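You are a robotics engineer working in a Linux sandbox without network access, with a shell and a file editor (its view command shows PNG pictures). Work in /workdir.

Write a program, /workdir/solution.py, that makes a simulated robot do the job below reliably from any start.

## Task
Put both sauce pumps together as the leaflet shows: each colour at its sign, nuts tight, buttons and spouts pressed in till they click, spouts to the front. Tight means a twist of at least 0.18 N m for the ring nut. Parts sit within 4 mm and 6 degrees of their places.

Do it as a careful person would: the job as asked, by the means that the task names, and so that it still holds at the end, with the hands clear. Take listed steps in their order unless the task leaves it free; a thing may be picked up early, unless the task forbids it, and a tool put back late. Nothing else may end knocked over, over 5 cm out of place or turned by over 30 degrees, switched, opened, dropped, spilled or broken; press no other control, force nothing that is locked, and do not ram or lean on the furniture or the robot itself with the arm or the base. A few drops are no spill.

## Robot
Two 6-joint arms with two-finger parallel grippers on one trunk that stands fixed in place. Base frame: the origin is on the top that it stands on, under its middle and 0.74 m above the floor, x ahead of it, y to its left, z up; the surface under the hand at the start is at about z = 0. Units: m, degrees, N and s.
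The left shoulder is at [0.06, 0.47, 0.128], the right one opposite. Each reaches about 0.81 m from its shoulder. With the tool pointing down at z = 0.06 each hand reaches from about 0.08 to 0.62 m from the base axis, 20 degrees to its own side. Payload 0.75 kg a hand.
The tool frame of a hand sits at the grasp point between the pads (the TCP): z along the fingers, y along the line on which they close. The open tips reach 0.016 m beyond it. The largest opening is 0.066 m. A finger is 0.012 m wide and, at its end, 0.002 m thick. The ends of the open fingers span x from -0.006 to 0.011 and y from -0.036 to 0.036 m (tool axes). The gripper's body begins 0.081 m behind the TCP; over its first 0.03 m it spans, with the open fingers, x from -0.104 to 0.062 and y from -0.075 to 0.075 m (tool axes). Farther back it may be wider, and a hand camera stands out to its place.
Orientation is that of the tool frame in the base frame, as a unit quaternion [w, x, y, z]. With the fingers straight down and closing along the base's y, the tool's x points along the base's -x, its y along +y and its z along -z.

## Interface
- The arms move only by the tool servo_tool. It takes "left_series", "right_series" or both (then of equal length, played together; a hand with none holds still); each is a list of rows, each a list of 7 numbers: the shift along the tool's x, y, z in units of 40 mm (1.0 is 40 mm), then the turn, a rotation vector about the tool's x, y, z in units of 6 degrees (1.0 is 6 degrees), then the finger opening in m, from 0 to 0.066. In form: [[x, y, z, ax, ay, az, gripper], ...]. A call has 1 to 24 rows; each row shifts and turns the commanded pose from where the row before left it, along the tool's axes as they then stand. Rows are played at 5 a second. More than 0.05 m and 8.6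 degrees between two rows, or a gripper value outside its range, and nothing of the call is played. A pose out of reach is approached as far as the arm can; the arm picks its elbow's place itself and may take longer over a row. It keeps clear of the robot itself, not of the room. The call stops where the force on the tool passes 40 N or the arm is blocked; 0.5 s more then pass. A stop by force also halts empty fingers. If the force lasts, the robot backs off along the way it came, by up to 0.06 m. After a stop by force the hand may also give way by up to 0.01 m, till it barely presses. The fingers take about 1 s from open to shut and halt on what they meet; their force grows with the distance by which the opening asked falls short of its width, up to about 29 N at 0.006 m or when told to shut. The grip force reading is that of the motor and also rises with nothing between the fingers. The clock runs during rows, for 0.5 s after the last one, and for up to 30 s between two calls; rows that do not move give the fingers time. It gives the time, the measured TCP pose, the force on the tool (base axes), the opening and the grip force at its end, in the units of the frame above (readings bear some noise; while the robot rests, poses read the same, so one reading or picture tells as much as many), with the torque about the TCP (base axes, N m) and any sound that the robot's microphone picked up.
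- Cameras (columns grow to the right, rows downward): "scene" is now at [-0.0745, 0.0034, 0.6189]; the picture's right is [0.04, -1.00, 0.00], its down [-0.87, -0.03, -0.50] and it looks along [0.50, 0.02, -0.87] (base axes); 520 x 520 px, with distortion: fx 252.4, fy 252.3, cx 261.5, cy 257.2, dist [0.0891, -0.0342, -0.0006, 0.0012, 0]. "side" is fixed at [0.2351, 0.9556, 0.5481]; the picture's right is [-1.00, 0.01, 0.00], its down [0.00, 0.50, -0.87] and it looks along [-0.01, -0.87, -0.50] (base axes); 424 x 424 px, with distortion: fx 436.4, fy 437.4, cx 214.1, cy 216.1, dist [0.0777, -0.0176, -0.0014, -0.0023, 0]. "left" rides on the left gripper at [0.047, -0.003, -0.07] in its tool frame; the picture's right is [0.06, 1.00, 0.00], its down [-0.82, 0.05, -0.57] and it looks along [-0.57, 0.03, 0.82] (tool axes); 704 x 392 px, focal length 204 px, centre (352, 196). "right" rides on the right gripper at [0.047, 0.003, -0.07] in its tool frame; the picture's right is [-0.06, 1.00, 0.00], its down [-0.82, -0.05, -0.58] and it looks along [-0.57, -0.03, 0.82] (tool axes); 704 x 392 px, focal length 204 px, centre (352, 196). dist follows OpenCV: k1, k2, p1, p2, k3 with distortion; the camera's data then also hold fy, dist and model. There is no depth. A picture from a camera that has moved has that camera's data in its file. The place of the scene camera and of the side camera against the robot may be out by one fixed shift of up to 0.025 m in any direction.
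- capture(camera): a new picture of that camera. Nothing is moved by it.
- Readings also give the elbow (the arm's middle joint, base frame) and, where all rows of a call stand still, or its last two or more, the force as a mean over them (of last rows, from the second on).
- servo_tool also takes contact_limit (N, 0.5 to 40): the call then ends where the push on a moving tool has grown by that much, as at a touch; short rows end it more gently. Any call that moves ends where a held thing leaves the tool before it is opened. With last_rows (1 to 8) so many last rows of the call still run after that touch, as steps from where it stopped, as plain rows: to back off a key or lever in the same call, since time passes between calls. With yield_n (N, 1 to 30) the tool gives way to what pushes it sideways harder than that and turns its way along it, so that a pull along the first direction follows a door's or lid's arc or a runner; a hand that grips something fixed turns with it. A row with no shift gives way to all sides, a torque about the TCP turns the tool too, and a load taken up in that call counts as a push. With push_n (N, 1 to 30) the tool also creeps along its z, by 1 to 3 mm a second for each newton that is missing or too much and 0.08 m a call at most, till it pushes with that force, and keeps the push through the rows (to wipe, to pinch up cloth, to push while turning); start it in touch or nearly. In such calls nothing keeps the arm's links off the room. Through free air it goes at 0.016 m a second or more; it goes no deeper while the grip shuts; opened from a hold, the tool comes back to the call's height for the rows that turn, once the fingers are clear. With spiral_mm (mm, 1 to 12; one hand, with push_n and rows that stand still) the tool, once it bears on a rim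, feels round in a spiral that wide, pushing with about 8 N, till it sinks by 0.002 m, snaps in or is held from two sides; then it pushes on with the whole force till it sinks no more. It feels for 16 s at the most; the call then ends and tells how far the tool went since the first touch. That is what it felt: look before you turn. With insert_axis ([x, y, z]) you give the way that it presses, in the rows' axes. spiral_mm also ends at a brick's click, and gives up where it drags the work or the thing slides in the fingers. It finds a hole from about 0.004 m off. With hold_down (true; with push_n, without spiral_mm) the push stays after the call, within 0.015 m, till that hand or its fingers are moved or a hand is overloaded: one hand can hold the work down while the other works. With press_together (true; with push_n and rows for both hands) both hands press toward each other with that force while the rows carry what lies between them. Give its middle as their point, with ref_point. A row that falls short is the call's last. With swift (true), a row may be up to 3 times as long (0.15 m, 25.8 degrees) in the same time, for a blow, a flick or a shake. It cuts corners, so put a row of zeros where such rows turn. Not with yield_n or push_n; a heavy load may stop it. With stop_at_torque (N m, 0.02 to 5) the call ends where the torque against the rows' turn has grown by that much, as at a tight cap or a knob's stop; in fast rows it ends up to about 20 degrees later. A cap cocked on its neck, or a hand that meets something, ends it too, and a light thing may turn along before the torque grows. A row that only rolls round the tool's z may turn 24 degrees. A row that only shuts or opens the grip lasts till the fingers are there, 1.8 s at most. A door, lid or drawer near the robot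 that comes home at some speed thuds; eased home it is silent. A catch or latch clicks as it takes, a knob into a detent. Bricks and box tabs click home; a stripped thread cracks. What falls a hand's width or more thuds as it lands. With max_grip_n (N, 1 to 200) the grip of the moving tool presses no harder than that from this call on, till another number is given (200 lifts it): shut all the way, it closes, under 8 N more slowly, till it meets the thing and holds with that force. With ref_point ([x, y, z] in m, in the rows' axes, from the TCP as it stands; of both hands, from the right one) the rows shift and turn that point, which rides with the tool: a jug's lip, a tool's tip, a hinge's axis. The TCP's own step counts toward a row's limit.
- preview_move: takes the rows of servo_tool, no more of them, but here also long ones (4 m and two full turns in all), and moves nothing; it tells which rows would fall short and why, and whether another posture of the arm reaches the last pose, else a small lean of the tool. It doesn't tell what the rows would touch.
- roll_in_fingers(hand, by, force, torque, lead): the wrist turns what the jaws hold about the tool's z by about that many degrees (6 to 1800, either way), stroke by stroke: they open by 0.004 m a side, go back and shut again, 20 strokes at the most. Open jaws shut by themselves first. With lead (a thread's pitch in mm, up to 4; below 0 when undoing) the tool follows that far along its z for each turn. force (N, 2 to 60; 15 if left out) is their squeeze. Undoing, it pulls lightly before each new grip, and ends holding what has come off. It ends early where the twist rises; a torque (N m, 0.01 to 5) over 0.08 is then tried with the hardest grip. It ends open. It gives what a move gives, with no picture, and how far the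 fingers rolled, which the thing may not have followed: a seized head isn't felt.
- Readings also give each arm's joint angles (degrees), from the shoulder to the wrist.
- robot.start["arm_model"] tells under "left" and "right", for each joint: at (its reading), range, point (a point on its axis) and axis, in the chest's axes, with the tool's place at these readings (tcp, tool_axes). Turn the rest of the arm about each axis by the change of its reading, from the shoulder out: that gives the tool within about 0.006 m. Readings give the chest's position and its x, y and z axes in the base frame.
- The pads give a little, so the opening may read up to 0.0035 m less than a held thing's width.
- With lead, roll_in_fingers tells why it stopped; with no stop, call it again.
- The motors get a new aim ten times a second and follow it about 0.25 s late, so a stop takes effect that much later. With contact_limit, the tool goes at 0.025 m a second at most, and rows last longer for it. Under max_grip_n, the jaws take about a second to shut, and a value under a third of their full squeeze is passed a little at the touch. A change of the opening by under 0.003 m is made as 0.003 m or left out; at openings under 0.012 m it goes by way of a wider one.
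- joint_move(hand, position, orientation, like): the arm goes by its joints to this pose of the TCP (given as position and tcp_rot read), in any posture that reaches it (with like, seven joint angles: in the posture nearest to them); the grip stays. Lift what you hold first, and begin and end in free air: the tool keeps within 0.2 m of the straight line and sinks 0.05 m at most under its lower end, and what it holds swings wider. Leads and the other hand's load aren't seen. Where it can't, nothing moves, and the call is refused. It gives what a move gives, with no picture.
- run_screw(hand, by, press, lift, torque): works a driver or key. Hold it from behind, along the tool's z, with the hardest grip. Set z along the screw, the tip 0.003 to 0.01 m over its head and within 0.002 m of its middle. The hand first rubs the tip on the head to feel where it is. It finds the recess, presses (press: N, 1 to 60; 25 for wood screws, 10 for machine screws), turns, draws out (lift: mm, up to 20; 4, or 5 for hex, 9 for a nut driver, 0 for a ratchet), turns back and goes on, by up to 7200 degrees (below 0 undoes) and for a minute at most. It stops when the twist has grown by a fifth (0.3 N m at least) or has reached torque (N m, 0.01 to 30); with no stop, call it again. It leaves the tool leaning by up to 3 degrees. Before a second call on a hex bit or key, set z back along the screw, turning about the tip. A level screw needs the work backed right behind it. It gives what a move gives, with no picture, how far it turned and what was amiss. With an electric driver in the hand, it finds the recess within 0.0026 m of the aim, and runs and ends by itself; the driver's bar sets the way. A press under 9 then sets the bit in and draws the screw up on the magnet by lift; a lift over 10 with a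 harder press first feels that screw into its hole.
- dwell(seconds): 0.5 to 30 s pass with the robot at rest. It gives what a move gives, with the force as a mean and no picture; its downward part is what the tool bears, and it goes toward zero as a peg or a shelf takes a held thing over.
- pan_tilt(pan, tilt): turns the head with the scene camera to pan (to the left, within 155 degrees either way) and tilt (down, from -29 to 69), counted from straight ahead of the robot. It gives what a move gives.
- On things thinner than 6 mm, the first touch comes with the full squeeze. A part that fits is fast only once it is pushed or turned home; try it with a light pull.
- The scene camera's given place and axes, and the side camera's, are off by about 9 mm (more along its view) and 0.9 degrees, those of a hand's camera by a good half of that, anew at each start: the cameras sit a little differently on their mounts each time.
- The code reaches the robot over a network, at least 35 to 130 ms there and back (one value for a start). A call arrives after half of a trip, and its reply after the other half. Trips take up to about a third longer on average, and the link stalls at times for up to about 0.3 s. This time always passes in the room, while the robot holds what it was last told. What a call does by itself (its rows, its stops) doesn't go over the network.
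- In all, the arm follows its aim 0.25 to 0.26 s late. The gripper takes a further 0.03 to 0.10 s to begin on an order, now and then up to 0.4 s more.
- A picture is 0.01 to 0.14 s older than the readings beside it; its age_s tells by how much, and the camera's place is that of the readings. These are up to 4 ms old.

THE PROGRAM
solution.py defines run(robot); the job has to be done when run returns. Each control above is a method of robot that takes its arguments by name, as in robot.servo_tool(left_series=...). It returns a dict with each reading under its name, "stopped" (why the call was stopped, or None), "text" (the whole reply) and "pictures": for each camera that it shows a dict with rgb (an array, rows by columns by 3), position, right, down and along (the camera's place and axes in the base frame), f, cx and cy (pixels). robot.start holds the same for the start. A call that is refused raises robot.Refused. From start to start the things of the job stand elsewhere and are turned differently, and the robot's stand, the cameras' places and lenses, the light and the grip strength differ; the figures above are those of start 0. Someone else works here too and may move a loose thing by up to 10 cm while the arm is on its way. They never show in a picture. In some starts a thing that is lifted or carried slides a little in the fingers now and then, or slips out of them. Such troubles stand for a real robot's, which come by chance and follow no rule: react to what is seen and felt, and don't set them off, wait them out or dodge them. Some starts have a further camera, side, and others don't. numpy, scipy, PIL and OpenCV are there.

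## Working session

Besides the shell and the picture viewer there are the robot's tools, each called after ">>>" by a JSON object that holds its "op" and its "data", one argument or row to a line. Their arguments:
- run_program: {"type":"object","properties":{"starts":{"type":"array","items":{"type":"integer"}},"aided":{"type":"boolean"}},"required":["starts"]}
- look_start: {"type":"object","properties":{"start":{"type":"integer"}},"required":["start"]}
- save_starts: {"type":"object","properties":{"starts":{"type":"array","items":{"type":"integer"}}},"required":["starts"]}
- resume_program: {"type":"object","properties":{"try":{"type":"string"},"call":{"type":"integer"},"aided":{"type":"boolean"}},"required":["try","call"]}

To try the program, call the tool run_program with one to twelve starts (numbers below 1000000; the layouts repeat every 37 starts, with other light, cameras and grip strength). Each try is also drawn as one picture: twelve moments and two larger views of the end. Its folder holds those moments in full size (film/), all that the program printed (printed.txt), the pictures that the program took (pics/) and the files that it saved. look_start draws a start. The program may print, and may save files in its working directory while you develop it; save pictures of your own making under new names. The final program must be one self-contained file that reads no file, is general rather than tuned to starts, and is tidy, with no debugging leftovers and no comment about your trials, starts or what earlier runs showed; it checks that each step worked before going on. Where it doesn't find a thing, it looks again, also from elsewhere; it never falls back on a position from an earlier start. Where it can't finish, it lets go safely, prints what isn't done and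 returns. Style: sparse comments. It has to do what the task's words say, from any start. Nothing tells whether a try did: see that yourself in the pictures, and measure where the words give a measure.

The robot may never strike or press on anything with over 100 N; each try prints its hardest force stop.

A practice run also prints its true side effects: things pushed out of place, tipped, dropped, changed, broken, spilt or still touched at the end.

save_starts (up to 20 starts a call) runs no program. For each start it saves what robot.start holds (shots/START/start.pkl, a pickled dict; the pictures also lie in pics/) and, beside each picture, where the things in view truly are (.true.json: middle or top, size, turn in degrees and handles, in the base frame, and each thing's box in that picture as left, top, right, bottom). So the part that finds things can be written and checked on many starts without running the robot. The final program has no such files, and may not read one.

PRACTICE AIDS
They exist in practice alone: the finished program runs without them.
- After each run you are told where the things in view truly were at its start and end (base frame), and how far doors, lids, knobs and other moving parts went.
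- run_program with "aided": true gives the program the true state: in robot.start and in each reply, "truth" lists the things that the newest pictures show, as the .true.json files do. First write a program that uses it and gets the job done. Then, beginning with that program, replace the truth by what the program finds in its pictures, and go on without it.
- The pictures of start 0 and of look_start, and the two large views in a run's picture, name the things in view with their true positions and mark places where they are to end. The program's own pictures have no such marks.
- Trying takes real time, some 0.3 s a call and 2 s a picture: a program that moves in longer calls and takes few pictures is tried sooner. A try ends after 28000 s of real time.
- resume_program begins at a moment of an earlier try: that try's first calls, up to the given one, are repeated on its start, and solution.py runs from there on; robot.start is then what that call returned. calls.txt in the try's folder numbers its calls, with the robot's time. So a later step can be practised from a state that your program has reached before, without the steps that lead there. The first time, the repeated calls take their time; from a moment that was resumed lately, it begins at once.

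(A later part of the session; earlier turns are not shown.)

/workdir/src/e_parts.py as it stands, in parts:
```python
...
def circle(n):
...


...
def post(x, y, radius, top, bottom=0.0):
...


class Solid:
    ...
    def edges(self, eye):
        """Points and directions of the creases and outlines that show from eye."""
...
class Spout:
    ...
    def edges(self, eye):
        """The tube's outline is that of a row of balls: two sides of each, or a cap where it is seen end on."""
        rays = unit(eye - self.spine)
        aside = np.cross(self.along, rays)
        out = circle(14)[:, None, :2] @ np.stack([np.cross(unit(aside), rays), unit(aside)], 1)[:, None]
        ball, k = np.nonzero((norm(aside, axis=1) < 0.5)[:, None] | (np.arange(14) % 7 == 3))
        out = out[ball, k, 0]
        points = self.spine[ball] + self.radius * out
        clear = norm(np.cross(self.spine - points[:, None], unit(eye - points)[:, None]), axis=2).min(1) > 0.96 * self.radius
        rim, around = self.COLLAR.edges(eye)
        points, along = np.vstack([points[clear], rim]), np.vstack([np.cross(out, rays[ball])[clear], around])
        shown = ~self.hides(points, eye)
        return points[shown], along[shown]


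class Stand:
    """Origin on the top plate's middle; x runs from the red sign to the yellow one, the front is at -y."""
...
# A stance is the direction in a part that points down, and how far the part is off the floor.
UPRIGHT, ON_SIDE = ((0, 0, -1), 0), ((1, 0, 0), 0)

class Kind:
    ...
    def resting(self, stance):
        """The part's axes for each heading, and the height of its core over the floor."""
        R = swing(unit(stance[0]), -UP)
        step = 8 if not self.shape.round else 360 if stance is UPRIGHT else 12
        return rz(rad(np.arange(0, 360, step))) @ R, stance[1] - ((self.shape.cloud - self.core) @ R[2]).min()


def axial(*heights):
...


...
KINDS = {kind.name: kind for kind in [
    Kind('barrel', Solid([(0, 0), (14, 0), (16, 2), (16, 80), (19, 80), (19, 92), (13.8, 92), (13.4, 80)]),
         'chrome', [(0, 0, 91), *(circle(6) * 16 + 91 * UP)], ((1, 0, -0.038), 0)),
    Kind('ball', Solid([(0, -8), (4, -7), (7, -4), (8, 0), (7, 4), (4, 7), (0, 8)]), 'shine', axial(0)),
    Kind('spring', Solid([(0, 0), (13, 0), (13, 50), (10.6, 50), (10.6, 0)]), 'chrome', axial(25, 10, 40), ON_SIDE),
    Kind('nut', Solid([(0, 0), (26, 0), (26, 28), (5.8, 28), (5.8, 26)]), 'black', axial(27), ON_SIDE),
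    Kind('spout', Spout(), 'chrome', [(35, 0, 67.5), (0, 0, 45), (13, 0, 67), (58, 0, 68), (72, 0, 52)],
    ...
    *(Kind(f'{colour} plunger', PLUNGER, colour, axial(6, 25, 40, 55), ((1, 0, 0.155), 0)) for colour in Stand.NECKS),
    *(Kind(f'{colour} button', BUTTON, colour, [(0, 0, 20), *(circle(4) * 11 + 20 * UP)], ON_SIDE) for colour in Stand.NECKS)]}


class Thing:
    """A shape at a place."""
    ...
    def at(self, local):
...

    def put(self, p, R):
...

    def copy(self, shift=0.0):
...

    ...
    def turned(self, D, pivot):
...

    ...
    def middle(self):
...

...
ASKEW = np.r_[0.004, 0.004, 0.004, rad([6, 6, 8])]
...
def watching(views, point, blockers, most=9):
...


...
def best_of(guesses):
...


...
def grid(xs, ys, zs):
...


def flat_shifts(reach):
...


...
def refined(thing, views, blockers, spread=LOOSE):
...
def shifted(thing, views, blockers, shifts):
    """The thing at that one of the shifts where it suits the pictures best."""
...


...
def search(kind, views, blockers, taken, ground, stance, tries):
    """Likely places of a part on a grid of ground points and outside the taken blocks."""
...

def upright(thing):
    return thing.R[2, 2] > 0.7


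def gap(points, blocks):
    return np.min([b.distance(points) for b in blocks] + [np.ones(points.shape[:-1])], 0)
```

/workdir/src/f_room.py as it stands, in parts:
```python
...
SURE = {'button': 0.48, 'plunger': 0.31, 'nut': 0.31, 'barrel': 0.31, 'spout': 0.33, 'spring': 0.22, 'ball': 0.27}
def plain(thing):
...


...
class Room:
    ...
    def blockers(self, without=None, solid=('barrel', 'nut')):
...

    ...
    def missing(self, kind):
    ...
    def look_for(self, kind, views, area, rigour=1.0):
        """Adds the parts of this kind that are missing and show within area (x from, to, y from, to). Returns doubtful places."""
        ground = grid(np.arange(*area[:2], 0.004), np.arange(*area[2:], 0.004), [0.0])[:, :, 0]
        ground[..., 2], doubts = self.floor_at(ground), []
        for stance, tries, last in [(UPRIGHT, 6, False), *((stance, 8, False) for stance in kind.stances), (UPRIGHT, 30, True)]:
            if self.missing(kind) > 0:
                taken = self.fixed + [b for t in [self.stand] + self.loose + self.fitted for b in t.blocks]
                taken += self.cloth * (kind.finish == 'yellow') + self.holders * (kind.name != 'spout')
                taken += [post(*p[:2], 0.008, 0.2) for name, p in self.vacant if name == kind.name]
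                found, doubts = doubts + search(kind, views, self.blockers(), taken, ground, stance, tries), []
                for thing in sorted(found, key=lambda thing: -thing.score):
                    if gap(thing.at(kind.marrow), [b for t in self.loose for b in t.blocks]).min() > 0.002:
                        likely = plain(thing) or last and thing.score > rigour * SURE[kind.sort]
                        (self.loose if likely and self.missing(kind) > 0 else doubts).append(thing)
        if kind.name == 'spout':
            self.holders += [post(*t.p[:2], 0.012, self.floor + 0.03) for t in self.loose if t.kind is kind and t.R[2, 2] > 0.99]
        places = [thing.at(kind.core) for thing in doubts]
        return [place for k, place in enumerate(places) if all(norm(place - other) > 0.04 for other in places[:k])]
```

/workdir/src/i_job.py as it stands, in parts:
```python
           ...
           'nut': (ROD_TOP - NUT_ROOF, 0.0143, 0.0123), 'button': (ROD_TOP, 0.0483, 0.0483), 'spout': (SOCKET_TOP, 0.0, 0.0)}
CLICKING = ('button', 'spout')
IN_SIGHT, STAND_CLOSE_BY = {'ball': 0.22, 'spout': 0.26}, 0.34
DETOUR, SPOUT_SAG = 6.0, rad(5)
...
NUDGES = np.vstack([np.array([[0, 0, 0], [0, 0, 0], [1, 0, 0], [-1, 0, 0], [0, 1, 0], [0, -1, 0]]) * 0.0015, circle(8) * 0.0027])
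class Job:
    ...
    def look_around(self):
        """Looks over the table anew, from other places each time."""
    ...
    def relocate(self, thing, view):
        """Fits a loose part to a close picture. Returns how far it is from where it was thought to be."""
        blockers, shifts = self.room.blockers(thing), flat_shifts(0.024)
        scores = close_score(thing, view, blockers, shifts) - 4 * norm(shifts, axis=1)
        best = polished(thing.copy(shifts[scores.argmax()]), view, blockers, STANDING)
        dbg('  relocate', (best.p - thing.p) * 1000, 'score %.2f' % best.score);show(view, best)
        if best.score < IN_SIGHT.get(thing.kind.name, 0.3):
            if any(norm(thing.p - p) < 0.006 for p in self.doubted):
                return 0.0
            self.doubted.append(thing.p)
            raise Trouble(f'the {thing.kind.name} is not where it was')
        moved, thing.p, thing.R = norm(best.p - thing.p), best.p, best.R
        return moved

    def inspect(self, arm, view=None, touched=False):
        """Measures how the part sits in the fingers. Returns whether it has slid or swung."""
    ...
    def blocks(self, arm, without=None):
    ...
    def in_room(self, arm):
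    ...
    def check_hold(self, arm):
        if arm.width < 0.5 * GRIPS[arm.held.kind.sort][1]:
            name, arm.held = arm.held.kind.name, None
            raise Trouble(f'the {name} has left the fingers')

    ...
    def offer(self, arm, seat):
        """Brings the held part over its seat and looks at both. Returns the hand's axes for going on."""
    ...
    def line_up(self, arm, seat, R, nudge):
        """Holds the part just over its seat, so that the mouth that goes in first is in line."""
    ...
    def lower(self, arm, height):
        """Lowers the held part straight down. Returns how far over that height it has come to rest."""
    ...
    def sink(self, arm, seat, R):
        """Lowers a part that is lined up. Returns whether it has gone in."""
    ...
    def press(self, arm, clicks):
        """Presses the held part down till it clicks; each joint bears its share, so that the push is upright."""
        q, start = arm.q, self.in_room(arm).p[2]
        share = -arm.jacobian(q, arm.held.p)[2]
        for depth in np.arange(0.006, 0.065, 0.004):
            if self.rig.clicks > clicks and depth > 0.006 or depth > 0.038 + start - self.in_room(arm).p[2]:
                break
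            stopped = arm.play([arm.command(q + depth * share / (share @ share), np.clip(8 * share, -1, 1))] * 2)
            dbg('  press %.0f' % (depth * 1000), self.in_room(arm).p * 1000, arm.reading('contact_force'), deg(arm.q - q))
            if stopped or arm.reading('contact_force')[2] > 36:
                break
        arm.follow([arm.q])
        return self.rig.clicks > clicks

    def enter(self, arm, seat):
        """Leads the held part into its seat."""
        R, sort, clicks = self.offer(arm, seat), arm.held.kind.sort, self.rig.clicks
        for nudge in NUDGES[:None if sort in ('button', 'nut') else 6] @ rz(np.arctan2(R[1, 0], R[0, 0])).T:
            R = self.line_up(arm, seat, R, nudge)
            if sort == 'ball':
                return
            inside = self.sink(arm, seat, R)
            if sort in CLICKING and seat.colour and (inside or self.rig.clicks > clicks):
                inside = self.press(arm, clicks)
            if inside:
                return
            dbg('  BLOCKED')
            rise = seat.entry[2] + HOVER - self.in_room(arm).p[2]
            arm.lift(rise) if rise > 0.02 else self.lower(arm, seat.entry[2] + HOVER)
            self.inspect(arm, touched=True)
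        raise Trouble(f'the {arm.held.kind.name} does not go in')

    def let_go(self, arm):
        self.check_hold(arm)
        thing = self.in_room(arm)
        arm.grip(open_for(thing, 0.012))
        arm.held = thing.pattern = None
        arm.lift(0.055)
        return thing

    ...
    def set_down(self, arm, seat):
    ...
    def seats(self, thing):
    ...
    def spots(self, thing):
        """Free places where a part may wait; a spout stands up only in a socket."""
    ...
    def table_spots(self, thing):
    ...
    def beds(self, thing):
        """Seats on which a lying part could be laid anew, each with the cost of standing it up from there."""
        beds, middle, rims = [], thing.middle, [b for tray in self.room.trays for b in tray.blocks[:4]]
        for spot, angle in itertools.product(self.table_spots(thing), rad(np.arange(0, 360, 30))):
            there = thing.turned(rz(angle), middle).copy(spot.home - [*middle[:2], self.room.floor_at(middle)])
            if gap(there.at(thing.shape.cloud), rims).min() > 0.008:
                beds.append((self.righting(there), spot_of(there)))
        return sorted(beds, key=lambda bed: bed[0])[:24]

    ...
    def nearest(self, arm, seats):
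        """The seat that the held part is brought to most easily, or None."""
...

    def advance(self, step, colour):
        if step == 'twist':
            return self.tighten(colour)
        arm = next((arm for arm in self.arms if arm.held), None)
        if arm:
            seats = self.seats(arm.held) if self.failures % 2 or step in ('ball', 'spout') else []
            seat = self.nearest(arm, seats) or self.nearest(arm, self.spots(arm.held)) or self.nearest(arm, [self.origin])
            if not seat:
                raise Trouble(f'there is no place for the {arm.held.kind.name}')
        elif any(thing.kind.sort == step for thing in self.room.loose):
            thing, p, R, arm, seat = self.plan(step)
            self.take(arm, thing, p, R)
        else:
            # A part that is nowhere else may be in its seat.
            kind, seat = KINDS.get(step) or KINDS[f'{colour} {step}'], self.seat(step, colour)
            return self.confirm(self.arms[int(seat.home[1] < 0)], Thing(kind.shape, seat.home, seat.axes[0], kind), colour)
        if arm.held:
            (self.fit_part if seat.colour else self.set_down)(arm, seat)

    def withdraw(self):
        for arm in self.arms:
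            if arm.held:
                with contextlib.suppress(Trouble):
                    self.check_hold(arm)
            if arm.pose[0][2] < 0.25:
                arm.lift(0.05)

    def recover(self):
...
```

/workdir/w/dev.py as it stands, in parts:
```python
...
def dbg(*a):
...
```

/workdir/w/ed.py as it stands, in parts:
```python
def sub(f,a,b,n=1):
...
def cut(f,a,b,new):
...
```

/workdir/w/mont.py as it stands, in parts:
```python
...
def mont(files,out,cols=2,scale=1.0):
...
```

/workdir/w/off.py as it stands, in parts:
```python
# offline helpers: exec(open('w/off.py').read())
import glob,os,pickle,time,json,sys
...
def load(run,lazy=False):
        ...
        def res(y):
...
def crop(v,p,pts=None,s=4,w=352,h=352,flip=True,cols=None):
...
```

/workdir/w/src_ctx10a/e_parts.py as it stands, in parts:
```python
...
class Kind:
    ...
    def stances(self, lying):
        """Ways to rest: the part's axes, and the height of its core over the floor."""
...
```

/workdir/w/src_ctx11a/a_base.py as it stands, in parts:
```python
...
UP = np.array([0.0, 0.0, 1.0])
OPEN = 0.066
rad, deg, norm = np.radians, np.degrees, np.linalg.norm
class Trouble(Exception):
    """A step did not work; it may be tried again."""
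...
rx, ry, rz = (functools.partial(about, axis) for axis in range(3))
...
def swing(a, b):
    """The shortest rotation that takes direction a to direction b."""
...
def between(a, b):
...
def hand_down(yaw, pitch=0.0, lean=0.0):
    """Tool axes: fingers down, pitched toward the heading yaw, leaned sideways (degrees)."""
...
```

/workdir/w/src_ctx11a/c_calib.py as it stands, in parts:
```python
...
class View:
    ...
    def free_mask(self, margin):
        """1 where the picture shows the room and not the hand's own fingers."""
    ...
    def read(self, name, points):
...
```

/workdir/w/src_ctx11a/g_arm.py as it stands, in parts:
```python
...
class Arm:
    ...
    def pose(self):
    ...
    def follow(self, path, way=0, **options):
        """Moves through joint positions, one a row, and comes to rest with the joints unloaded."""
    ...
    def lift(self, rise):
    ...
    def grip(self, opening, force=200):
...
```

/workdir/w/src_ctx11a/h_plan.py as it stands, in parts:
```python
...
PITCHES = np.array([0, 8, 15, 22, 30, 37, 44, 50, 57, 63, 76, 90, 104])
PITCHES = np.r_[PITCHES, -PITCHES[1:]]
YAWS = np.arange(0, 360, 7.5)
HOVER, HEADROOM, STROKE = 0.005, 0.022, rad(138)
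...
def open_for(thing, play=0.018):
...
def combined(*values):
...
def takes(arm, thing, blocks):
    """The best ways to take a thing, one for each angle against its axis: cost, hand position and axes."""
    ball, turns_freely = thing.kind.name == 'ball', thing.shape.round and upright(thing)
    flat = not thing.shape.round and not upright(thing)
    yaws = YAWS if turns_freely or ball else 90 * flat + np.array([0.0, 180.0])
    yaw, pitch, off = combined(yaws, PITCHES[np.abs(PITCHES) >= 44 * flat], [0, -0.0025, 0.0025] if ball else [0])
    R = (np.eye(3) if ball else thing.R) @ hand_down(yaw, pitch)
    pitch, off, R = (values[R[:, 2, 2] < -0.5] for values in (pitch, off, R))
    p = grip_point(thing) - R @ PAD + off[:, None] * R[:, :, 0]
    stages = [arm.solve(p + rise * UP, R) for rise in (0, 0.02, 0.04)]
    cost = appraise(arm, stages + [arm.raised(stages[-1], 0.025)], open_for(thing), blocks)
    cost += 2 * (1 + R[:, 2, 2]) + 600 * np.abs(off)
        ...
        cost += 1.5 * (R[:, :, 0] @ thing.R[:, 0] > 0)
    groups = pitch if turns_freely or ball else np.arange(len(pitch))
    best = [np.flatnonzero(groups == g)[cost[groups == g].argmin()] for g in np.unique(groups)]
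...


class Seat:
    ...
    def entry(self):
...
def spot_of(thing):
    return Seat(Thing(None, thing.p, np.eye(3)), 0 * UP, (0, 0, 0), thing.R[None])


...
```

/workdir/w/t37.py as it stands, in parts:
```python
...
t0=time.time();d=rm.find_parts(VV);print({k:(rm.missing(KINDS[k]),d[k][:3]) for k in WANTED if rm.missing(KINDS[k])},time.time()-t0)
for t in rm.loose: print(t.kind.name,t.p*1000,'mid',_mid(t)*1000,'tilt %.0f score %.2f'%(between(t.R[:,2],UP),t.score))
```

View /workdir/w/a.png

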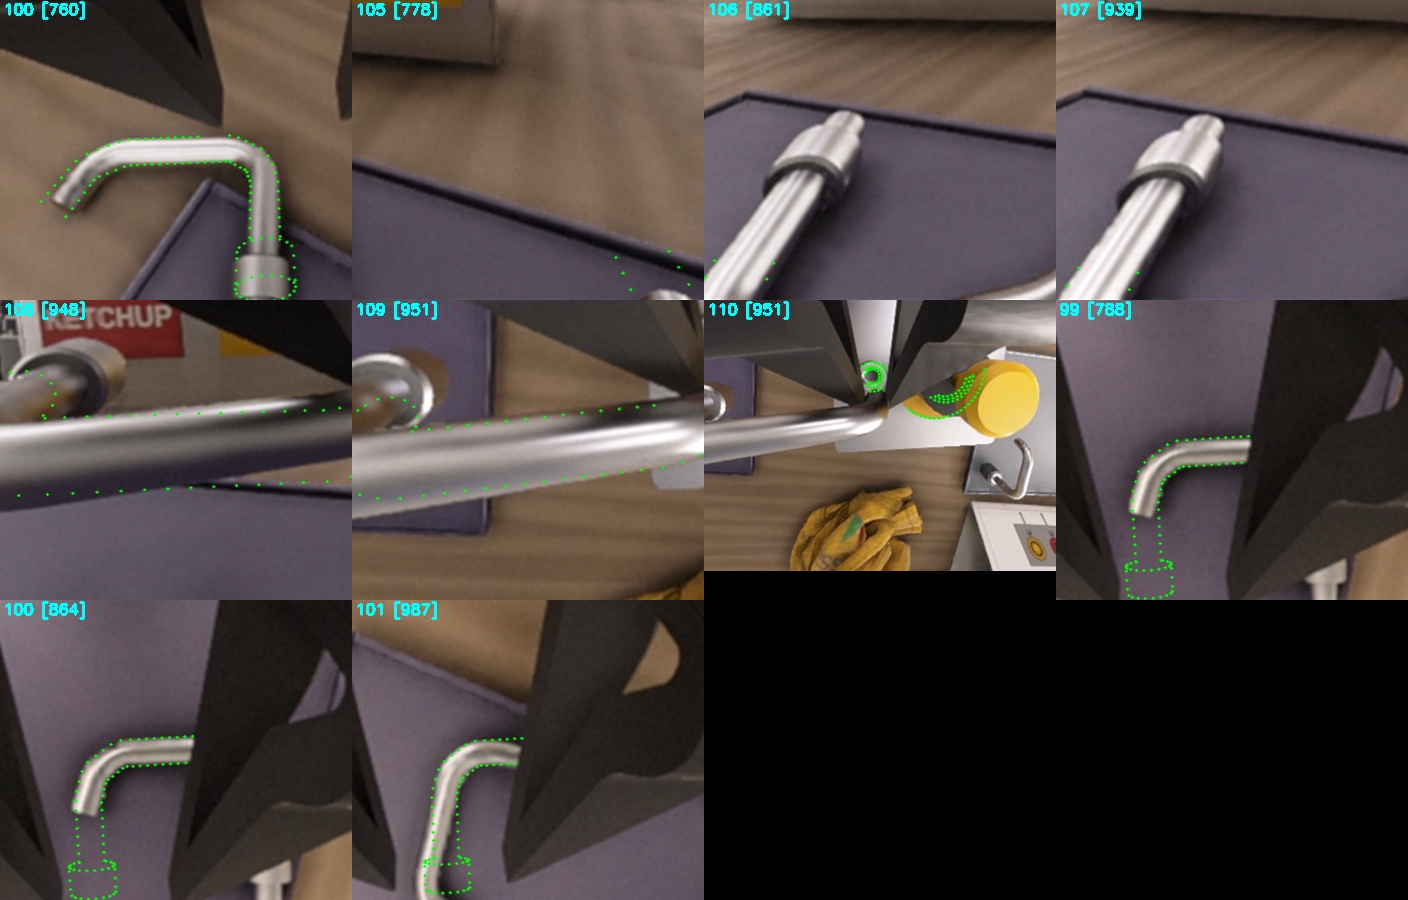

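```bash
cd /workdir; export OMP_NUM_THREADS=1; cat w/t37.py; cat > w/t48.py <<'X'
# lying spout fits: run from to x y
exec(open('w/off.py').read())
def views_of(run,a,b):
    D,V=load(run,lazy=True);V=[v for v in V if a<v.call<=b]
    for v in V: v.rgb=cv2.imread(v.file)[:,:,::-1].copy();v.free=v.free_mask(2)
    return V
K=KINDS['spout'];ims=[]
for run,a,b,c in [('036_start36',681,758,(.437,-.188,.012)),('036_start36',778,859,(.348,-.227,.019)),('036_start44',712,786,(.428,-.378,.016)),('036_start44',870,950,(.43,-.377,.015))]:
    V=views_of(run,a,b);near=watching(V,np.array(c),[]);res=[]
    for st in K.stances[2:]:
        Rs,h=K.resting(st);tried=[]
        for R in Rs:
            t=Thing(K.shape,0*UP,R,K);t.p=np.r_[c[:2],0]-t.middle*[1,1,0];t.p[2]=(0.008 if c[2]>.013 else 0.003)+h-(R@K.core)[2]
            tried.append(shifted(t,near[:5],[],grid(*[np.arange(-.015,.0151,.003)]*2,[0]).reshape(-1,3)))
        tried.sort(key=lambda t:-t.score)
        best=best_of(refined(refined(t,near,[]),near,[],ASKEW) for t in tried[:3]);res.append(best)
        print(run,a,st,'%.2f -> %.2f'%(tried[0].score,best.score),best.p*1000,'tilt %.0f'%between(best.R[:,2],UP),best.R[2])
    for t in res:
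        for v in near[:2]: ims.append(crop(v,t.middle,t.edges(v,[])[0],s=2.5,w=340,h=260))
mont(ims,'w/a.png',4,1)
X
python3 w/t48.py
```

```text
# look_around perception replay: run state from to
exec(open('w/off.py').read())
exec(open('/workdir/w/dev.py').read().split('#END_RESTORE')[1])
run,n,a,b=sys.argv[1],*map(int,sys.argv[2:5])
job=restore(run,n);rm=job.room
D,V=load(run,lazy=True)
def get(v):
    v=copy.copy(v);v.rgb=cv2.imread(v.file)[:,:,::-1].copy();v.place(job.arms[int(v.side<0)].errors);return v
VV=[get(v) for v in V if a<=v.call+D.get('base',0)<=b];print(len(VV))
t0=time.time();d=rm.find_parts(VV);print({k:(rm.missing(KINDS[k]),d[k][:3]) for k in WANTED if rm.missing(KINDS[k])},time.time()-t0)
for t in rm.loose: print(t.kind.name,t.p*1000,'mid',_mid(t)*1000,'tilt %.0f score %.2f'%(between(t.R[:,2],UP),t.score))
036_start36 681 ((0.03, 1, 0.08), 0) 0.38 -> 0.43 [ 392.37 -168.08   16.2 ] tilt 97 [ 0.13 -0.98 -0.12]
036_start36 681 ((0.03, -1, 0.08), 0) 0.48 -> 0.55 [ 425.94 -231.59   20.73] tilt 93 [-0.14  0.99 -0.05]
036_start36 778 ((0.03, 1, 0.08), 0) 0.44 -> 0.48 [ 379.11 -178.84   28.11] tilt 105 [ 0.07 -0.96 -0.26]
036_start36 778 ((0.03, -1, 0.08), 0) 0.50 -> 0.58 [ 305.99 -208.76   20.21] tilt 95 [ 0.01  1.   -0.08]
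036_start44 712 ((0.03, 1, 0.08), 0) 0.40 -> 0.40 [ 399.12 -419.55   13.87] tilt 87 [ 0.01 -1.    0.05]
036_start44 712 ((0.03, -1, 0.08), 0) 0.45 -> 0.54 [ 470.65 -404.93   19.66] tilt 92 [-0.    1.   -0.03]
036_start44 870 ((0.03, 1, 0.08), 0) 0.41 -> 0.48 [ 398.96 -417.14   15.6 ] tilt 88 [ 0.01 -1.    0.03]
036_start44 870 ((0.03, -1, 0.08), 0) 0.47 -> 0.55 [ 470.83 -405.48   20.77] tilt 92 [-0.01  1.   -0.04]
```

View /workdir/w/a.png

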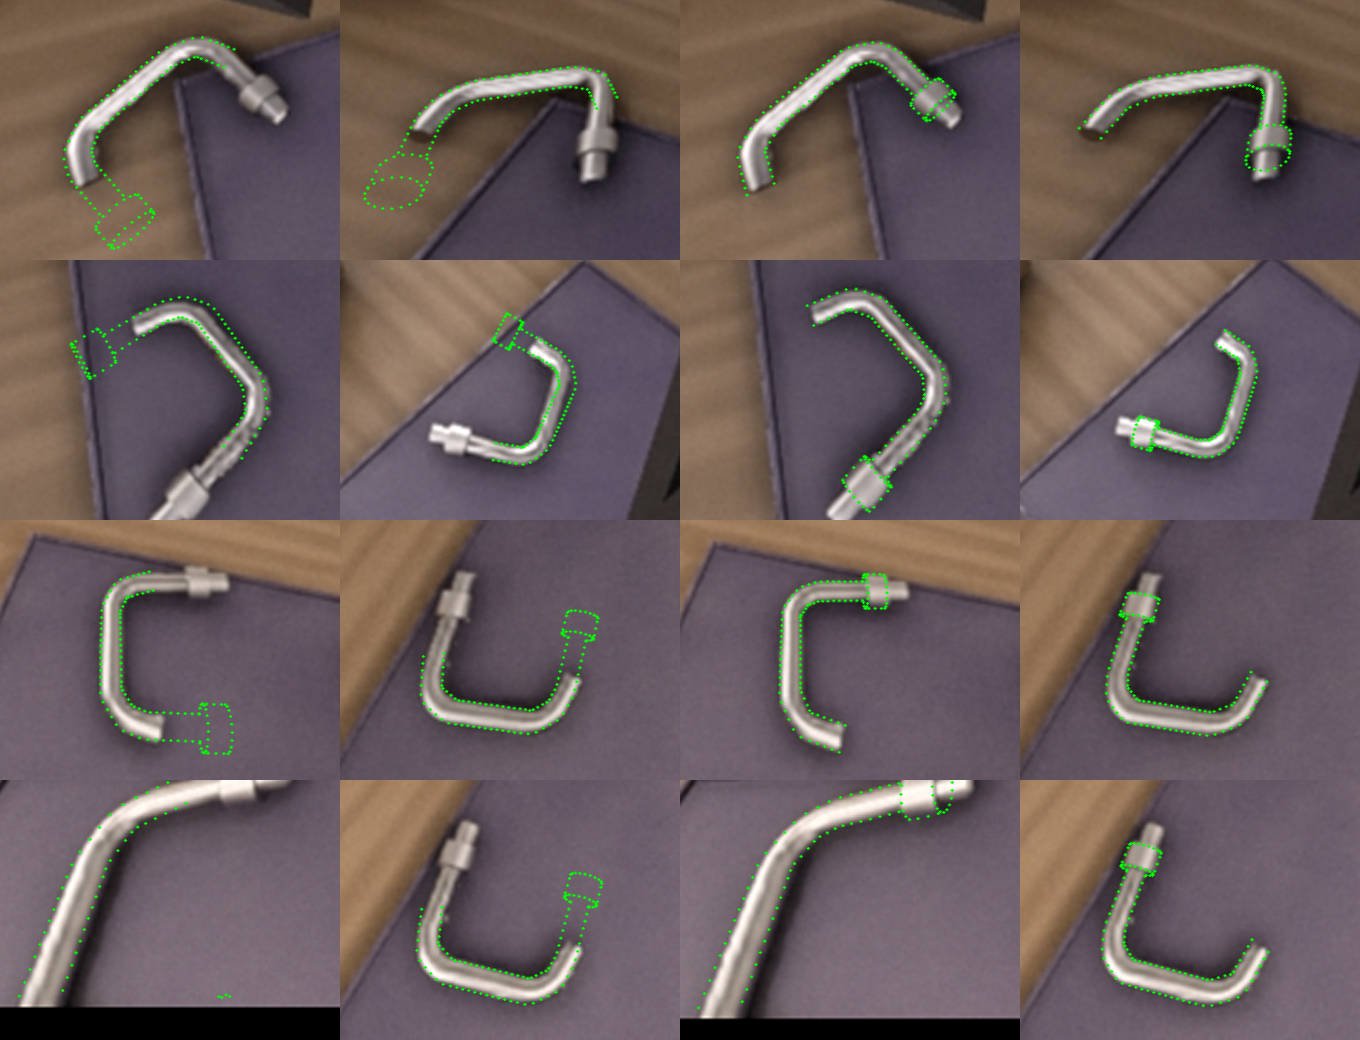

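```bash
cd /workdir; python3 - <<'X'
import glob,re,collections,numpy as np
R=collections.defaultdict(list);A=collections.defaultdict(list)
for f in sorted(glob.glob('/workdir/runs/03[2-6]_*/dbg.txt')):
    sort=None;k=0
    for l in open(f):
        m=re.search(r'take \w+ (?:red |yellow )?(\w+)',l)
        if m: sort=m.group(1)+('-lying' if 'lying' in l else '');k=0;sc=[]
        m=re.search(r'in hand.*score (\S+)',l)
        if m and sort:
            k+=1;sc.append(float(m.group(1)))
            if k==1: R[sort].append((sc[0],f.split('/')[-2][1:].replace('start','')))
            if k==3: A[sort].append((max(sc),f.split('/')[-2][1:].replace('start','')))
for k,v in R.items(): print(k,len(v),'med %.2f'%np.median([x[0] for x in v]),sorted(v)[:6],'| max3',sorted(A[k])[:4])
X
for r in 034_start20 032_start45; do awk '/STEP button/{f=1} /STEP spout/{f=0} f{print}' runs/$r/dbg.txt | grep -E "sunk|press|BLOCK|STEP|snap" | sed 's/  */ /g' | cut -c1-75 | awk '/press/{n++;last=$0;next} {if(n)print n" presses, last: "last; n=0; print}' | head -30; done
```

```text
barrel 55 med 0.48 [(0.41, '32_19'), (0.41, '32_45'), (0.42, '35_27'), (0.42, '36_34'), (0.44, '32_17'), (0.44, '32_24')] | max3 [(0.44, '32_17'), (0.44, '32_24'), (0.44, '34_12'), (0.45, '35_22')]
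spring 50 med 1.21 [(0.99, '32_19'), (0.99, '32_45'), (1.03, '36_40'), (1.08, '32_24'), (1.11, '34_13'), (1.12, '32_17')] | max3 [(0.99, '32_19'), (0.99, '32_45'), (1.03, '36_40'), (1.08, '32_24')]
plunger 52 med 0.42 [(0.31, '35_66'), (0.35, '32_17'), (0.35, '32_26'), (0.35, '34_20'), (0.36, '32_19'), (0.36, '34_35')] | max3 [(0.31, '35_66'), (0.35, '32_17'), (0.35, '34_20'), (0.36, '32_19')]
nut 56 med 0.44 [(0.3, '35_23'), (0.31, '35_30'), (0.33, '32_45'), (0.34, '35_22'), (0.34, '36_34'), (0.34, '36_34')] | max3 [(0.31, '35_23'), (0.31, '35_30'), (0.34, '36_34'), (0.34, '36_34')]
button 55 med 0.45 [(0.1, '36_34'), (0.19, '36_29'), (0.21, '36_29'), (0.22, '36_29'), (0.26, '35_27'), (0.32, '32_19')] | max3 [(0.13, '36_34'), (0.19, '36_29'), (0.22, '36_29'), (0.22, '36_29')]
spout 42 med 0.41 [(0.24, '32_17'), (0.24, '32_45'), (0.25, '35_21'), (0.28, '32_26'), (0.28, '32_45'), (0.29, '34_35')] | max3 [(0.24, '32_17'), (0.25, '32_45'), (0.28, '35_21'), (0.29, '34_35')]
plunger-lying 6 med 0.40 [(0.27, '32_19'), (0.31, '35_30'), (0.39, '32_19'), (0.41, '32_26'), (0.41, '35_28'), (0.49, '35_30')] | max3 [(0.27, '32_19'), (0.31, '35_30'), (0.39, '32_19'), (0.41, '32_26')]
barrel-lying 1 med 0.43 [(0.43, '35_30')] | max3 [(0.43, '35_30')]
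spout-lying 2 med 0.18 [(0.14, '36_36'), (0.23, '36_36')] | max3 [(0.16, '36_36'), (0.25, '36_36')]
[450] STEP button red 0.5 [0.5, 0.4]
[528] STEP button red 0.5 [0.5, 0.4]
[548] sunk [-0.62 0.14 -6.83] [-3.5 6.9 -3.7]
1 presses, last: [549] press 6 [297.83 -12.45 174.75] [ 3.5 -6. 11.6] [ 0.03 0.34 0.03 -0.03
[550] EXTRA {'heard': 'snap'}
1 presses, last: [550] press 10 [297.62 -11.68 173.57] [-9.8 19. -2.5] [-0. 0.38 0.18 0. 0.1
[554] STEP button yellow 0.4 [0.4]
[576] sunk [ 0.25 -0.83 -0. ] [1.3 2.4 6.8]
[576] BLOCKED
[583] sunk [ 0.29 -0.27 -0.21] [ 0.6 3.6 12. ]
[583] BLOCKED
[593] sunk [0.39 0.86 1.93] [ -6.9 -24.4 -8.9]
[593] BLOCKED
[602] sunk [-1.41 1.13 1.73] [1.6 7. 8.4]
[602] BLOCKED
[609] sunk [-0.37 -1.01 -7.78] [1.9 4.4 2.8]
[610] EXTRA {'heard': 'snap'}
[456] STEP button red 1.7 [1.7, 0.3]
[480] sunk [ 0.31 -0.56 -1.01] [ 2.3 -3.8 4.9]
[480] BLOCKED
[487] sunk [ 0.57 0.23 -1.01] [-7.5 14.3 -3.7]
[487] BLOCKED
[496] sunk [ 1.72 0.88 -0.8 ] [-12.1 24.7 -9.5]
[496] BLOCKED
[505] sunk [-1.86 0.87 -0.59] [ 2.1 -4.9 6.8]
[505] BLOCKED
[512] sunk [-1.1 0.14 0.49] [-11.5 24.2 -9.7]
[512] BLOCKED
[521] sunk [ 0.75 -1.46 -9.11] [ 6.3 -12.2 4.7]
2 presses, last: [523] press 10 [347.05 -71.77 174.36] [ 7.3 -13.2 16.1] [-0.01 -0. 0.3 -0. 
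[524] EXTRA {'heard': 'snap'}
1 presses, last: [524] press 14 [346.18 -71.33 172.92] [-8.5 18.1 0.1] [ 0.01 0.18 0.14 0.07
[528] STEP button yellow 0.3 [0.3]
[546] sunk [-0.01 -0.84 -8.46] [-6.6 -6.6 -7.1]
[547] EXTRA {'heard': 'snap'}
```

```bash
cd /workdir; awk '/^\[105[0-9]\]/{f=1} f{print}' runs/036_start34/dbg.txt | grep -v "EXTRA {'stops so far[^,]*,[^,]*}" | sed 's/  */ /g' | cut -c1-160 | tail -32; python3 - <<'X'
import pickle
D=pickle.load(open('/workdir/runs/036_start34/log.pkl','rb'));last=None
for i,c in enumerate(D['calls']):
    T=c[2].get('truth');T=T['things'] if isinstance(T,dict) else T
    for t in T or []:
        if t['name']=='sauce stand' and (t['centre'],t['yaw'])!=last:
            if last is None or abs(t['centre'][0]-last[0][0])+abs(t['centre'][1]-last[0][1])>0.002: print(i,t['centre'],t['yaw']);last=(t['centre'],t['yaw'])
for i in range(1072,1093):
    c=D['calls'][i];print(i+1,c[0],len(c[1].get('right_series',[])),len(c[1].get('left_series',[])),c[2].get('right_position'),c[2].get('right_contact_force'),c[2].get('right_grip_width'),(c[2].get('stopped') or '')[:70])
X
```

```text
[1077] EXTRA {'heard': 'thud', 'stops so far': '13, the hardest at 40 N'}
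[1077] BLOCKED
[1078] STOP servo_tool stopped in row 4 (right hand): the force on the tool passed its limit at 40 N (the readings are from after the stop); the commanded pose 
[1078] EXTRA {'stops so far': '14, the hardest at 40 N', 'stopped in row 4 (right hand)': 'the force on the tool passed its limit at 40 N (the readings are from
[1078] TROUBLE the yellow button has left the fingers
[1079] STOP servo_tool stopped in row 4 (right hand): the force on the tool passed its limit at 40 N (the readings are from after the stop); the commanded pose 
[1079] EXTRA {'stops so far': '15, the hardest at 40 N', 'stopped in row 4 (right hand)': 'the force on the tool passed its limit at 40 N (the readings are from
[1081] STOP servo_tool stopped in row 4 (right hand): the force on the tool passed its limit at 40 N (the readings are from after the stop); the commanded pose 
[1081] EXTRA {'stops so far': '16, the hardest at 40 N', 'stopped in row 4 (right hand)': 'the force on the tool passed its limit at 40 N (the readings are from
[1081] TROUBLE the arm was stopped on its way
[1082] STOP servo_tool stopped in row 4 (right hand): the force on the tool passed its limit at 40 N (the readings are from after the stop); the commanded pose 
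[1082] EXTRA {'stops so far': '17, the hardest at 40 N', 'stopped in row 4 (right hand)': 'the force on the tool passed its limit at 40 N (the readings are from
[1083] STOP servo_tool stopped in row 6 (right hand): the force on the tool passed its limit at 40 N (the readings are from after the stop); the commanded pose 
[1083] EXTRA {'stops so far': '18, the hardest at 40 N', 'stopped in row 6 (right hand)': 'the force on the tool passed its limit at 40 N (the readings are from
[1084] STOP servo_tool stopped in row 5 (right hand): the force on the tool passed its limit at 40 N (the readings are from after the stop); the commanded pose 
[1084] EXTRA {'stops so far': '19, the hardest at 40 N', 'stopped in row 5 (right hand)': 'the force on the tool passed its limit at 40 N (the readings are from
[1085] STOP servo_tool stopped in row 6 (right hand): the force on the tool passed its limit at 40 N (the readings are from after the stop); the commanded pose 
[1085] EXTRA {'stops so far': '20, the hardest at 40 N', 'stopped in row 6 (right hand)': 'the force on the tool passed its limit at 40 N (the readings are from
[1087] STOP servo_tool stopped in row 4 (right hand): the force on the tool passed its limit at 40 N (the readings are from after the stop); the commanded pose 
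[1087] EXTRA {'stops so far': '21, the hardest at 40 N', 'stopped in row 4 (right hand)': 'the force on the tool passed its limit at 40 N (the readings are from
[1088] STOP servo_tool stopped in row 3 (right hand): the force on the tool passed its limit at 40 N (the readings are from after the stop); the commanded pose 
[1088] EXTRA {'stops so far': '22, the hardest at 40 N', 'stopped in row 3 (right hand)': 'the force on the tool passed its limit at 40 N (the readings are from
[1089] STOP servo_tool stopped in row 3 (right hand): the force on the tool passed its limit at 40 N (the readings are from after the stop); the commanded pose 
[1089] EXTRA {'stops so far': '23, the hardest at 40 N', 'stopped in row 3 (right hand)': 'the force on the tool passed its limit at 40 N (the readings are from
[1090] STOP servo_tool stopped in row 4 (right hand): the force on the tool passed its limit at 40 N (the readings are from after the stop); the commanded pose 
[1090] EXTRA {'stops so far': '24, the hardest at 40 N', 'stopped in row 4 (right hand)': 'the force on the tool passed its limit at 40 N (the readings are from
[1091] STOP servo_tool stopped in row 4 (right hand): the force on the tool passed its limit at 40 N (the readings are from after the stop); the commanded pose 
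[1091] EXTRA {'stops so far': '25, the hardest at 40 N', 'stopped in row 4 (right hand)': 'the force on the tool passed its limit at 40 N (the readings are from
[1093] STOP servo_tool stopped in row 4 (right hand): the force on the tool passed its limit at 40 N (the readings are from after the stop); the commanded pose 
[1093] EXTRA {'stops so far': '26, the hardest at 40 N', 'stopped in row 4 (right hand)': 'the force on the tool passed its limit at 40 N (the readings are from
[1093] DONE 1842.7 [('button', 'red'), ('button', 'yellow'), ('spout', 'red'), ('spout', 'yellow')]
[1093] MEM 405 CPU 175
0 [0.297, 0.013, 0.071] -15.0
1080 [0.321, -0.02, 0.072] -30.0
1081 [0.322, -0.016, 0.071] -28.0
1084 [0.322, -0.019, 0.071] -29.0
1086 [0.333, -0.043, 0.071] -39.0
1092 [0.347, -0.061, 0.074] -46.0
1073 servo_tool 2 0 [0.3648, 0.0122, 0.2016] [-7.1, -11.2, 11.8] 0.0317 
1074 servo_tool 2 0 [0.365, 0.0121, 0.2013] [-11.7, -17.5, 9.9] 0.0315 
1075 servo_tool 2 0 [0.3652, 0.0124, 0.2012] [-4.3, -7.4, 18.5] 0.0315 
1076 servo_tool 2 0 [0.363, 0.0145, 0.1788] [1.5, 5.8, -4.1] 0.0085 stopped in row 2 (right hand): the force on the tool passed its limit 
1077 servo_tool 4 0 [0.3628, 0.014, 0.1967] [5.2, 9.7, -5.7] 0.0085 
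1078 servo_tool 7 0 [0.3627, 0.0135, 0.1967] [8.6, 12.5, 9.9] 0.0085 stopped in row 4 (right hand): the force on the tool passed its limit 
1079 servo_tool 9 0 [0.3627, 0.0135, 0.1967] [7.9, 11.5, 9.4] 0.0085 stopped in row 4 (right hand): the force on the tool passed its limit 
1080 joint_move 0 0 [0.3623, 0.013, 0.1968] [-16.9, -27.0, -18.5] 0.0085 
1081 servo_tool 18 0 [0.3808, -0.0319, 0.1993] [-7.8, -26.5, -18.7] 0.009 stopped in row 4 (right hand): the force on the tool passed its limit 
1082 servo_tool 9 0 [0.3836, -0.0278, 0.1978] [9.7, 10.0, 7.2] 0.0087 stopped in row 4 (right hand): the force on the tool passed its limit 
1083 servo_tool 9 0 [0.3841, -0.0299, 0.1982] [8.9, 9.7, 7.0] 0.0085 stopped in row 6 (right hand): the force on the tool passed its limit 
1084 servo_tool 9 0 [0.3842, -0.0314, 0.1985] [11.4, 13.9, 7.7] 0.0085 stopped in row 5 (right hand): the force on the tool passed its limit 
1085 servo_tool 9 0 [0.3836, -0.0331, 0.1983] [5.4, 6.3, 4.2] 0.0085 stopped in row 6 (right hand): the force on the tool passed its limit 
1086 joint_move 0 0 [0.3836, -0.033, 0.1984] [-1.0, -1.2, -1.7] 0.0085 
1087 servo_tool 17 0 [0.3909, -0.0669, 0.1987] [-11.4, -25.8, -16.2] 0.0087 stopped in row 4 (right hand): the force on the tool passed its limit 
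1088 servo_tool 9 0 [0.3932, -0.0646, 0.1983] [12.6, 13.6, 8.7] 0.0087 stopped in row 3 (right hand): the force on the tool passed its limit 
1089 servo_tool 9 0 [0.3927, -0.0651, 0.1997] [-10.2, -10.8, -8.4] 0.0085 stopped in row 3 (right hand): the force on the tool passed its limit 
1090 servo_tool 9 0 [0.3926, -0.0654, 0.1997] [-9.9, -11.8, -9.4] 0.0085 stopped in row 4 (right hand): the force on the tool passed its limit 
1091 servo_tool 9 0 [0.3921, -0.0668, 0.1998] [-8.3, -11.3, -8.1] 0.0085 stopped in row 4 (right hand): the force on the tool passed its limit 
1092 joint_move 0 0 [0.3921, -0.0668, 0.1998] [-7.8, -8.7, -7.8] 0.0085 
1093 servo_tool 16 0 [0.3958, -0.0974, 0.2032] [-8.1, -19.9, -13.2] 0.0087 stopped in row 4 (right hand): the force on the tool passed its limit 
```

```bash
cd /workdir; export OMP_NUM_THREADS=1; python3 - <<'X'
exec(open('/workdir/w/ed.py').read())
sub('e_parts.py',"UPRIGHT, ON_SIDE = ((0, 0, -1), 0), ((1, 0, 0), 0)","UPRIGHT, ON_SIDE, UPSIDE_DOWN = ((0, 0, -1), 0), ((1, 0, 0), 0), ((0.001, 0, 1), 0)")
sub('e_parts.py',"360 if stance is UPRIGHT else 12","360 if abs(R[2, 2]) > 0.99 else 12")
sub('e_parts.py',"'black', axial(27), ON_SIDE),","'black', axial(27), ON_SIDE, UPSIDE_DOWN),")
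sub('e_parts.py',"""*(circle(4) * 11 + 20 * UP)], ON_SIDE) for colour in Stand.NECKS)]}""","""*(circle(4) * 11 + 20 * UP)],
           ((1, 0, -0.54), 0), ON_SIDE, UPSIDE_DOWN) for colour in Stand.NECKS)]}""")
sub('e_parts.py',"""def upright(thing):
    return thing.R[2, 2] > 0.7
""","""def upright(thing):
    return thing.R[2, 2] > 0.7


def lying(thing):
    return abs(thing.R[2, 2]) < 0.7
""")
cut('f_room.py',"        for stance, tries, last in","        if kind.name == 'spout':","""        # A squat part looks much the same in all its stances, so it is not taken to be upright before the others are tried.
        for stage, (stances, tries) in enumerate([([UPRIGHT], 6), (kind.stances, 8), ([UPRIGHT], 30)]):
            if self.missing(kind) > 0:
                taken = self.fixed + [b for t in [self.stand] + self.loose + self.fitted for b in t.blocks]
                taken += self.cloth * (kind.finish == 'yellow') + self.holders * (kind.name != 'spout')
                taken += [post(*p[:2], 0.008, 0.2) for name, p in self.vacant if name == kind.name]
                found = doubts + [t for stance in stances for t in search(kind, views, self.blockers(), taken, ground, stance, tries)]
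                early, doubts = stage == 0 and UPSIDE_DOWN in kind.stances, []
                for thing in sorted(found, key=lambda thing: -thing.score):
                    if gap(thing.at(kind.marrow), [b for t in self.loose for b in t.blocks]).min() > 0.002:
                        likely = plain(thing) and not early or stage == 2 and thing.score > rigour * SURE[kind.sort]
                        (self.loose if likely and self.missing(kind) > 0 else doubts).append(thing)
""")
cut('h_plan.py',"    ball, turns_freely = thing.kind.name","    pitch, off, R = (values","""    ball, turns_freely = thing.kind.name == 'ball', thing.shape.round and not lying(thing)
    flat, axes, (x, y, z) = not thing.shape.round and lying(thing), thing.R, thing.R[:, 2]
    if thing.shape.round:
        axes = swing(UP, np.sign(z) * thing.R[:, 2]) if turns_freely else rz(np.arctan2(y, x)) @ ry(np.arccos(z))
    yaws = YAWS if turns_freely else 90 * flat + np.array([0.0, 180.0])
    yaw, pitch, off = combined(yaws, PITCHES[np.abs(PITCHES) >= 44 * flat], [0, -0.0025, 0.0025] if ball else [0])
    R = axes @ hand_down(yaw, pitch)
""")
sub('h_plan.py',"groups = pitch if turns_freely or ball else","groups = pitch if turns_freely else")
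sub('h_plan.py',"(0, 0, 0), thing.R[None])","(0, 0, 0), thing.R @ rz(rad(YAWS if thing.shape.round else [0])))")
cut('i_job.py','        """Seats on which a lying part could be laid anew',"            if gap(there.at(thing.shape.cloud)",'''        """Seats on which a fallen part could be laid on its side, each with the cost of standing it up from there."""
        beds, rims = [], [b for tray in self.room.trays for b in tray.blocks[:4]]
        laid = thing if lying(thing) else thing.put(thing.p, ry(np.pi / 2))
        foot = np.r_[laid.middle[:2], laid.at(thing.shape.cloud)[:, 2].min()]
        for spot, angle in itertools.product(self.table_spots(thing), rad(np.arange(0, 360, 30))):
            there = laid.turned(rz(angle), foot).copy(spot.home - foot)
''')
sub('i_job.py',"""        blockers, shifts = self.room.blockers(thing), flat_shifts(0.024)
""","""        blockers, shifts = self.room.blockers(thing), flat_shifts(0.024)
        if not upright(thing) and len(thing.edges(view, blockers)[0]) < 25:
            return 0.0
""")
sub('i_job.py',"""            name, arm.held = arm.held.kind.name, None
            raise Trouble(f'the {name} has left the fingers')""","""            lost, arm.held = arm.held, None
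            arm.grip(open_for(lost))
            raise Trouble(f'the {lost.kind.name} has left the fingers')""")
sub('i_job.py',"""depth > 0.038 + start - self.in_room(arm).p[2]:""","""depth > most + start - self.in_room(arm).p[2]:""")
sub('i_job.py',"""        q, start = arm.q, self.in_room(arm).p[2]
        share =""","""        q, start, most = arm.q, self.in_room(arm).p[2], CLICKING[arm.held.kind.sort]
        share =""")
sub('i_job.py',"CLICKING = ('button', 'spout')\n","# How far beyond a part that stands still the hand may aim, to make it click.\nCLICKING = {'button': 0.026, 'spout': 0.038}\n")
cut('i_job.py',"        R, sort, clicks = self.offer(arm, seat)","    def let_go","""        R, sort, clicks, presses = self.offer(arm, seat), arm.held.kind.sort, self.rig.clicks, 0
        for nudge in NUDGES[:None if sort in ('button', 'nut') else 6] @ rz(np.arctan2(R[1, 0], R[0, 0])).T:
            R = self.line_up(arm, seat, R, nudge)
            if sort == 'ball':
                return
            inside = self.sink(arm, seat, R)
            if sort in CLICKING and seat.colour and (inside or self.rig.clicks > clicks):
                inside, presses = self.press(arm, clicks), presses + 1
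            if inside:
                return
            dbg('  BLOCKED')
            self.check_hold(arm)
            rise = seat.entry[2] + HOVER - self.in_room(arm).p[2]
            arm.lift(rise) if rise > 0.02 else self.lower(arm, seat.entry[2] + HOVER)
            self.inspect(arm, touched=True)
            if presses == 2 or self.in_room(arm).p[2] < seat.entry[2] - 0.004:
                break
        raise Trouble(f'the {arm.held.kind.name} does not go in')

""")
sub('g_arm.py',"""[:, None])
        self.follow(path)
""","""[:, None])
        return self.follow(path)
""")
sub('i_job.py',"""            if arm.pose[0][2] < 0.25:
                arm.lift(0.05)
""","""            if arm.pose[0][2] < 0.25 and arm.lift(0.05):
                arm.held = None
                arm.grip(min(arm.width + 0.012, OPEN))
                arm.lift(0.05)
""")
cut('i_job.py',"        if arm:\n            seats = self.seats(arm.held)","        elif any(thing.kind.sort == step","""        if arm:
            seat = self.nearest(arm, self.seats(arm.held) if self.failures % 2 or step in ('ball', 'spout') else [])
            if not seat:
                self.put_by(arm)
                return self.look_around()
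""")
sub('i_job.py',"""    def advance(self, step, colour):""","""    def put_by(self, arm):
        spot = self.nearest(arm, self.spots(arm.held)) or self.nearest(arm, [self.origin])
        if not spot:
            raise Trouble(f'there is no place for the {arm.held.kind.name}')
        self.set_down(arm, spot)

    def advance(self, step, colour):""")
X
sed -i 's/^t0=time.time();d=rm.find_parts/rm.loose=[];t0=time.time();d=rm.find_parts/' w/t37.py; ls runs/036_start{34,29,40,36,44}/ | grep state | tr '\n' ' '
```

```text
state128.pkl state148.pkl state166.pkl state268.pkl state292.pkl state317.pkl state341.pkl state461.pkl state489.pkl state555.pkl state625.pkl state74.pkl state99.pkl state122.pkl state145.pkl state166.pkl state188.pkl state215.pkl state237.pkl state257.pkl state364.pkl state392.pkl state455.pkl state519.pkl state74.pkl state97.pkl state123.pkl state141.pkl state161.pkl state183.pkl state205.pkl state230.pkl state252.pkl state369.pkl state396.pkl state460.pkl state533.pkl state645.pkl state668.pkl state74.pkl state98.pkl state118.pkl state138.pkl state156.pkl state182.pkl state206.pkl state231.pkl state257.pkl state372.pkl state484.pkl state551.pkl state621.pkl state74.pkl state918.pkl state94.pkl state100.pkl state127.pkl state152.pkl state170.pkl state195.pkl state221.pkl state249.pkl state275.pkl state391.pkl state416.pkl state490.pkl state559.pkl state673.pkl state701.pkl state74.pkl 
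```

```bash
cd /workdir; export OMP_NUM_THREADS=1; (python3 w/t37.py 036_start34 489 535 609; python3 w/t37.py 036_start29 555 642 720; python3 w/t37.py 036_start40 621 639 715) > w/o0.txt 2>&1 & (python3 w/t37.py 036_start36 668 682 758; python3 w/t37.py 036_start36 668 779 859;  python3 w/t37.py 036_start44 701 713 786; python3 w/t37.py 036_start44 701 871 950 ) > w/o1.txt 2>&1; wait; cat w/o0.txt w/o1.txt
```

```text
Traceback (most recent call last):
  File "/workdir/w/t37.py", line 5, in <module>
    job=restore(run,n);rm=job.room
  File "<string>", line 121, in restore
FileNotFoundError: [Errno 2] No such file or directory: '/workdir/runs/036_start34/state489.pkl'
34
{} 34.48168230056763
red button [294.59 279.88   7.93] mid [294.3  279.74  21.93] tilt 1 score 0.74
yellow button [ 416.26 -111.86   27.47] mid [ 416.42 -111.76   13.48] tilt 179 score 0.61
spout [424.11 194.9    7.26] mid [389.13 194.4   43.68] tilt 0 score 0.51
spout [ 440.15 -346.03    5.53] mid [ 405.31 -348.7    41.99] tilt 1 score 0.51
33
{} 32.28455376625061
red button [350.04 264.96  18.38] mid [361.33 259.3   24.42] tilt 64 score 0.48
yellow button [ 303.74 -314.74    9.38] mid [ 303.7  -314.8    23.38] tilt 0 score 0.72
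spout [ 449.68 -368.49    9.25] mid [ 415.52 -376.57   45.55] tilt 0 score 0.53
spout [425.42 231.66   7.31] mid [390.56 230.14  43.81] tilt 0 score 0.46
33
{} 32.40078902244568
spout [435.9  172.61   7.03] mid [401.26 171.61  43.76] tilt 1 score 0.46
spout [ 430.02 -231.9    26.66] mid [ 442.96 -184.1    16.8 ] tilt 100 score 0.48
34
{} 34.59415006637573
spout [438.04 170.34  10.14] mid [401.31 170.77  44.79] tilt 3 score 0.44
spout [ 306.32 -208.79   19.98] mid [ 354.55 -223.52   17.18] tilt 94 score 0.58
32
{} 31.904690265655518
spout [425.54  77.96   9.82] mid [389.9   75.66  45.51] tilt 2 score 0.44
spout [ 470.55 -404.84   20.83] mid [ 428.65 -376.71   18.96] tilt 93 score 0.59
34
{} 55.45890259742737
spout [ 470.54 -405.8    21.43] mid [ 430.13 -375.6    19.08] tilt 93 score 0.56
spout [424.74  76.97   9.69] mid [389.76  75.78  46.09] tilt 0 score 0.40
```

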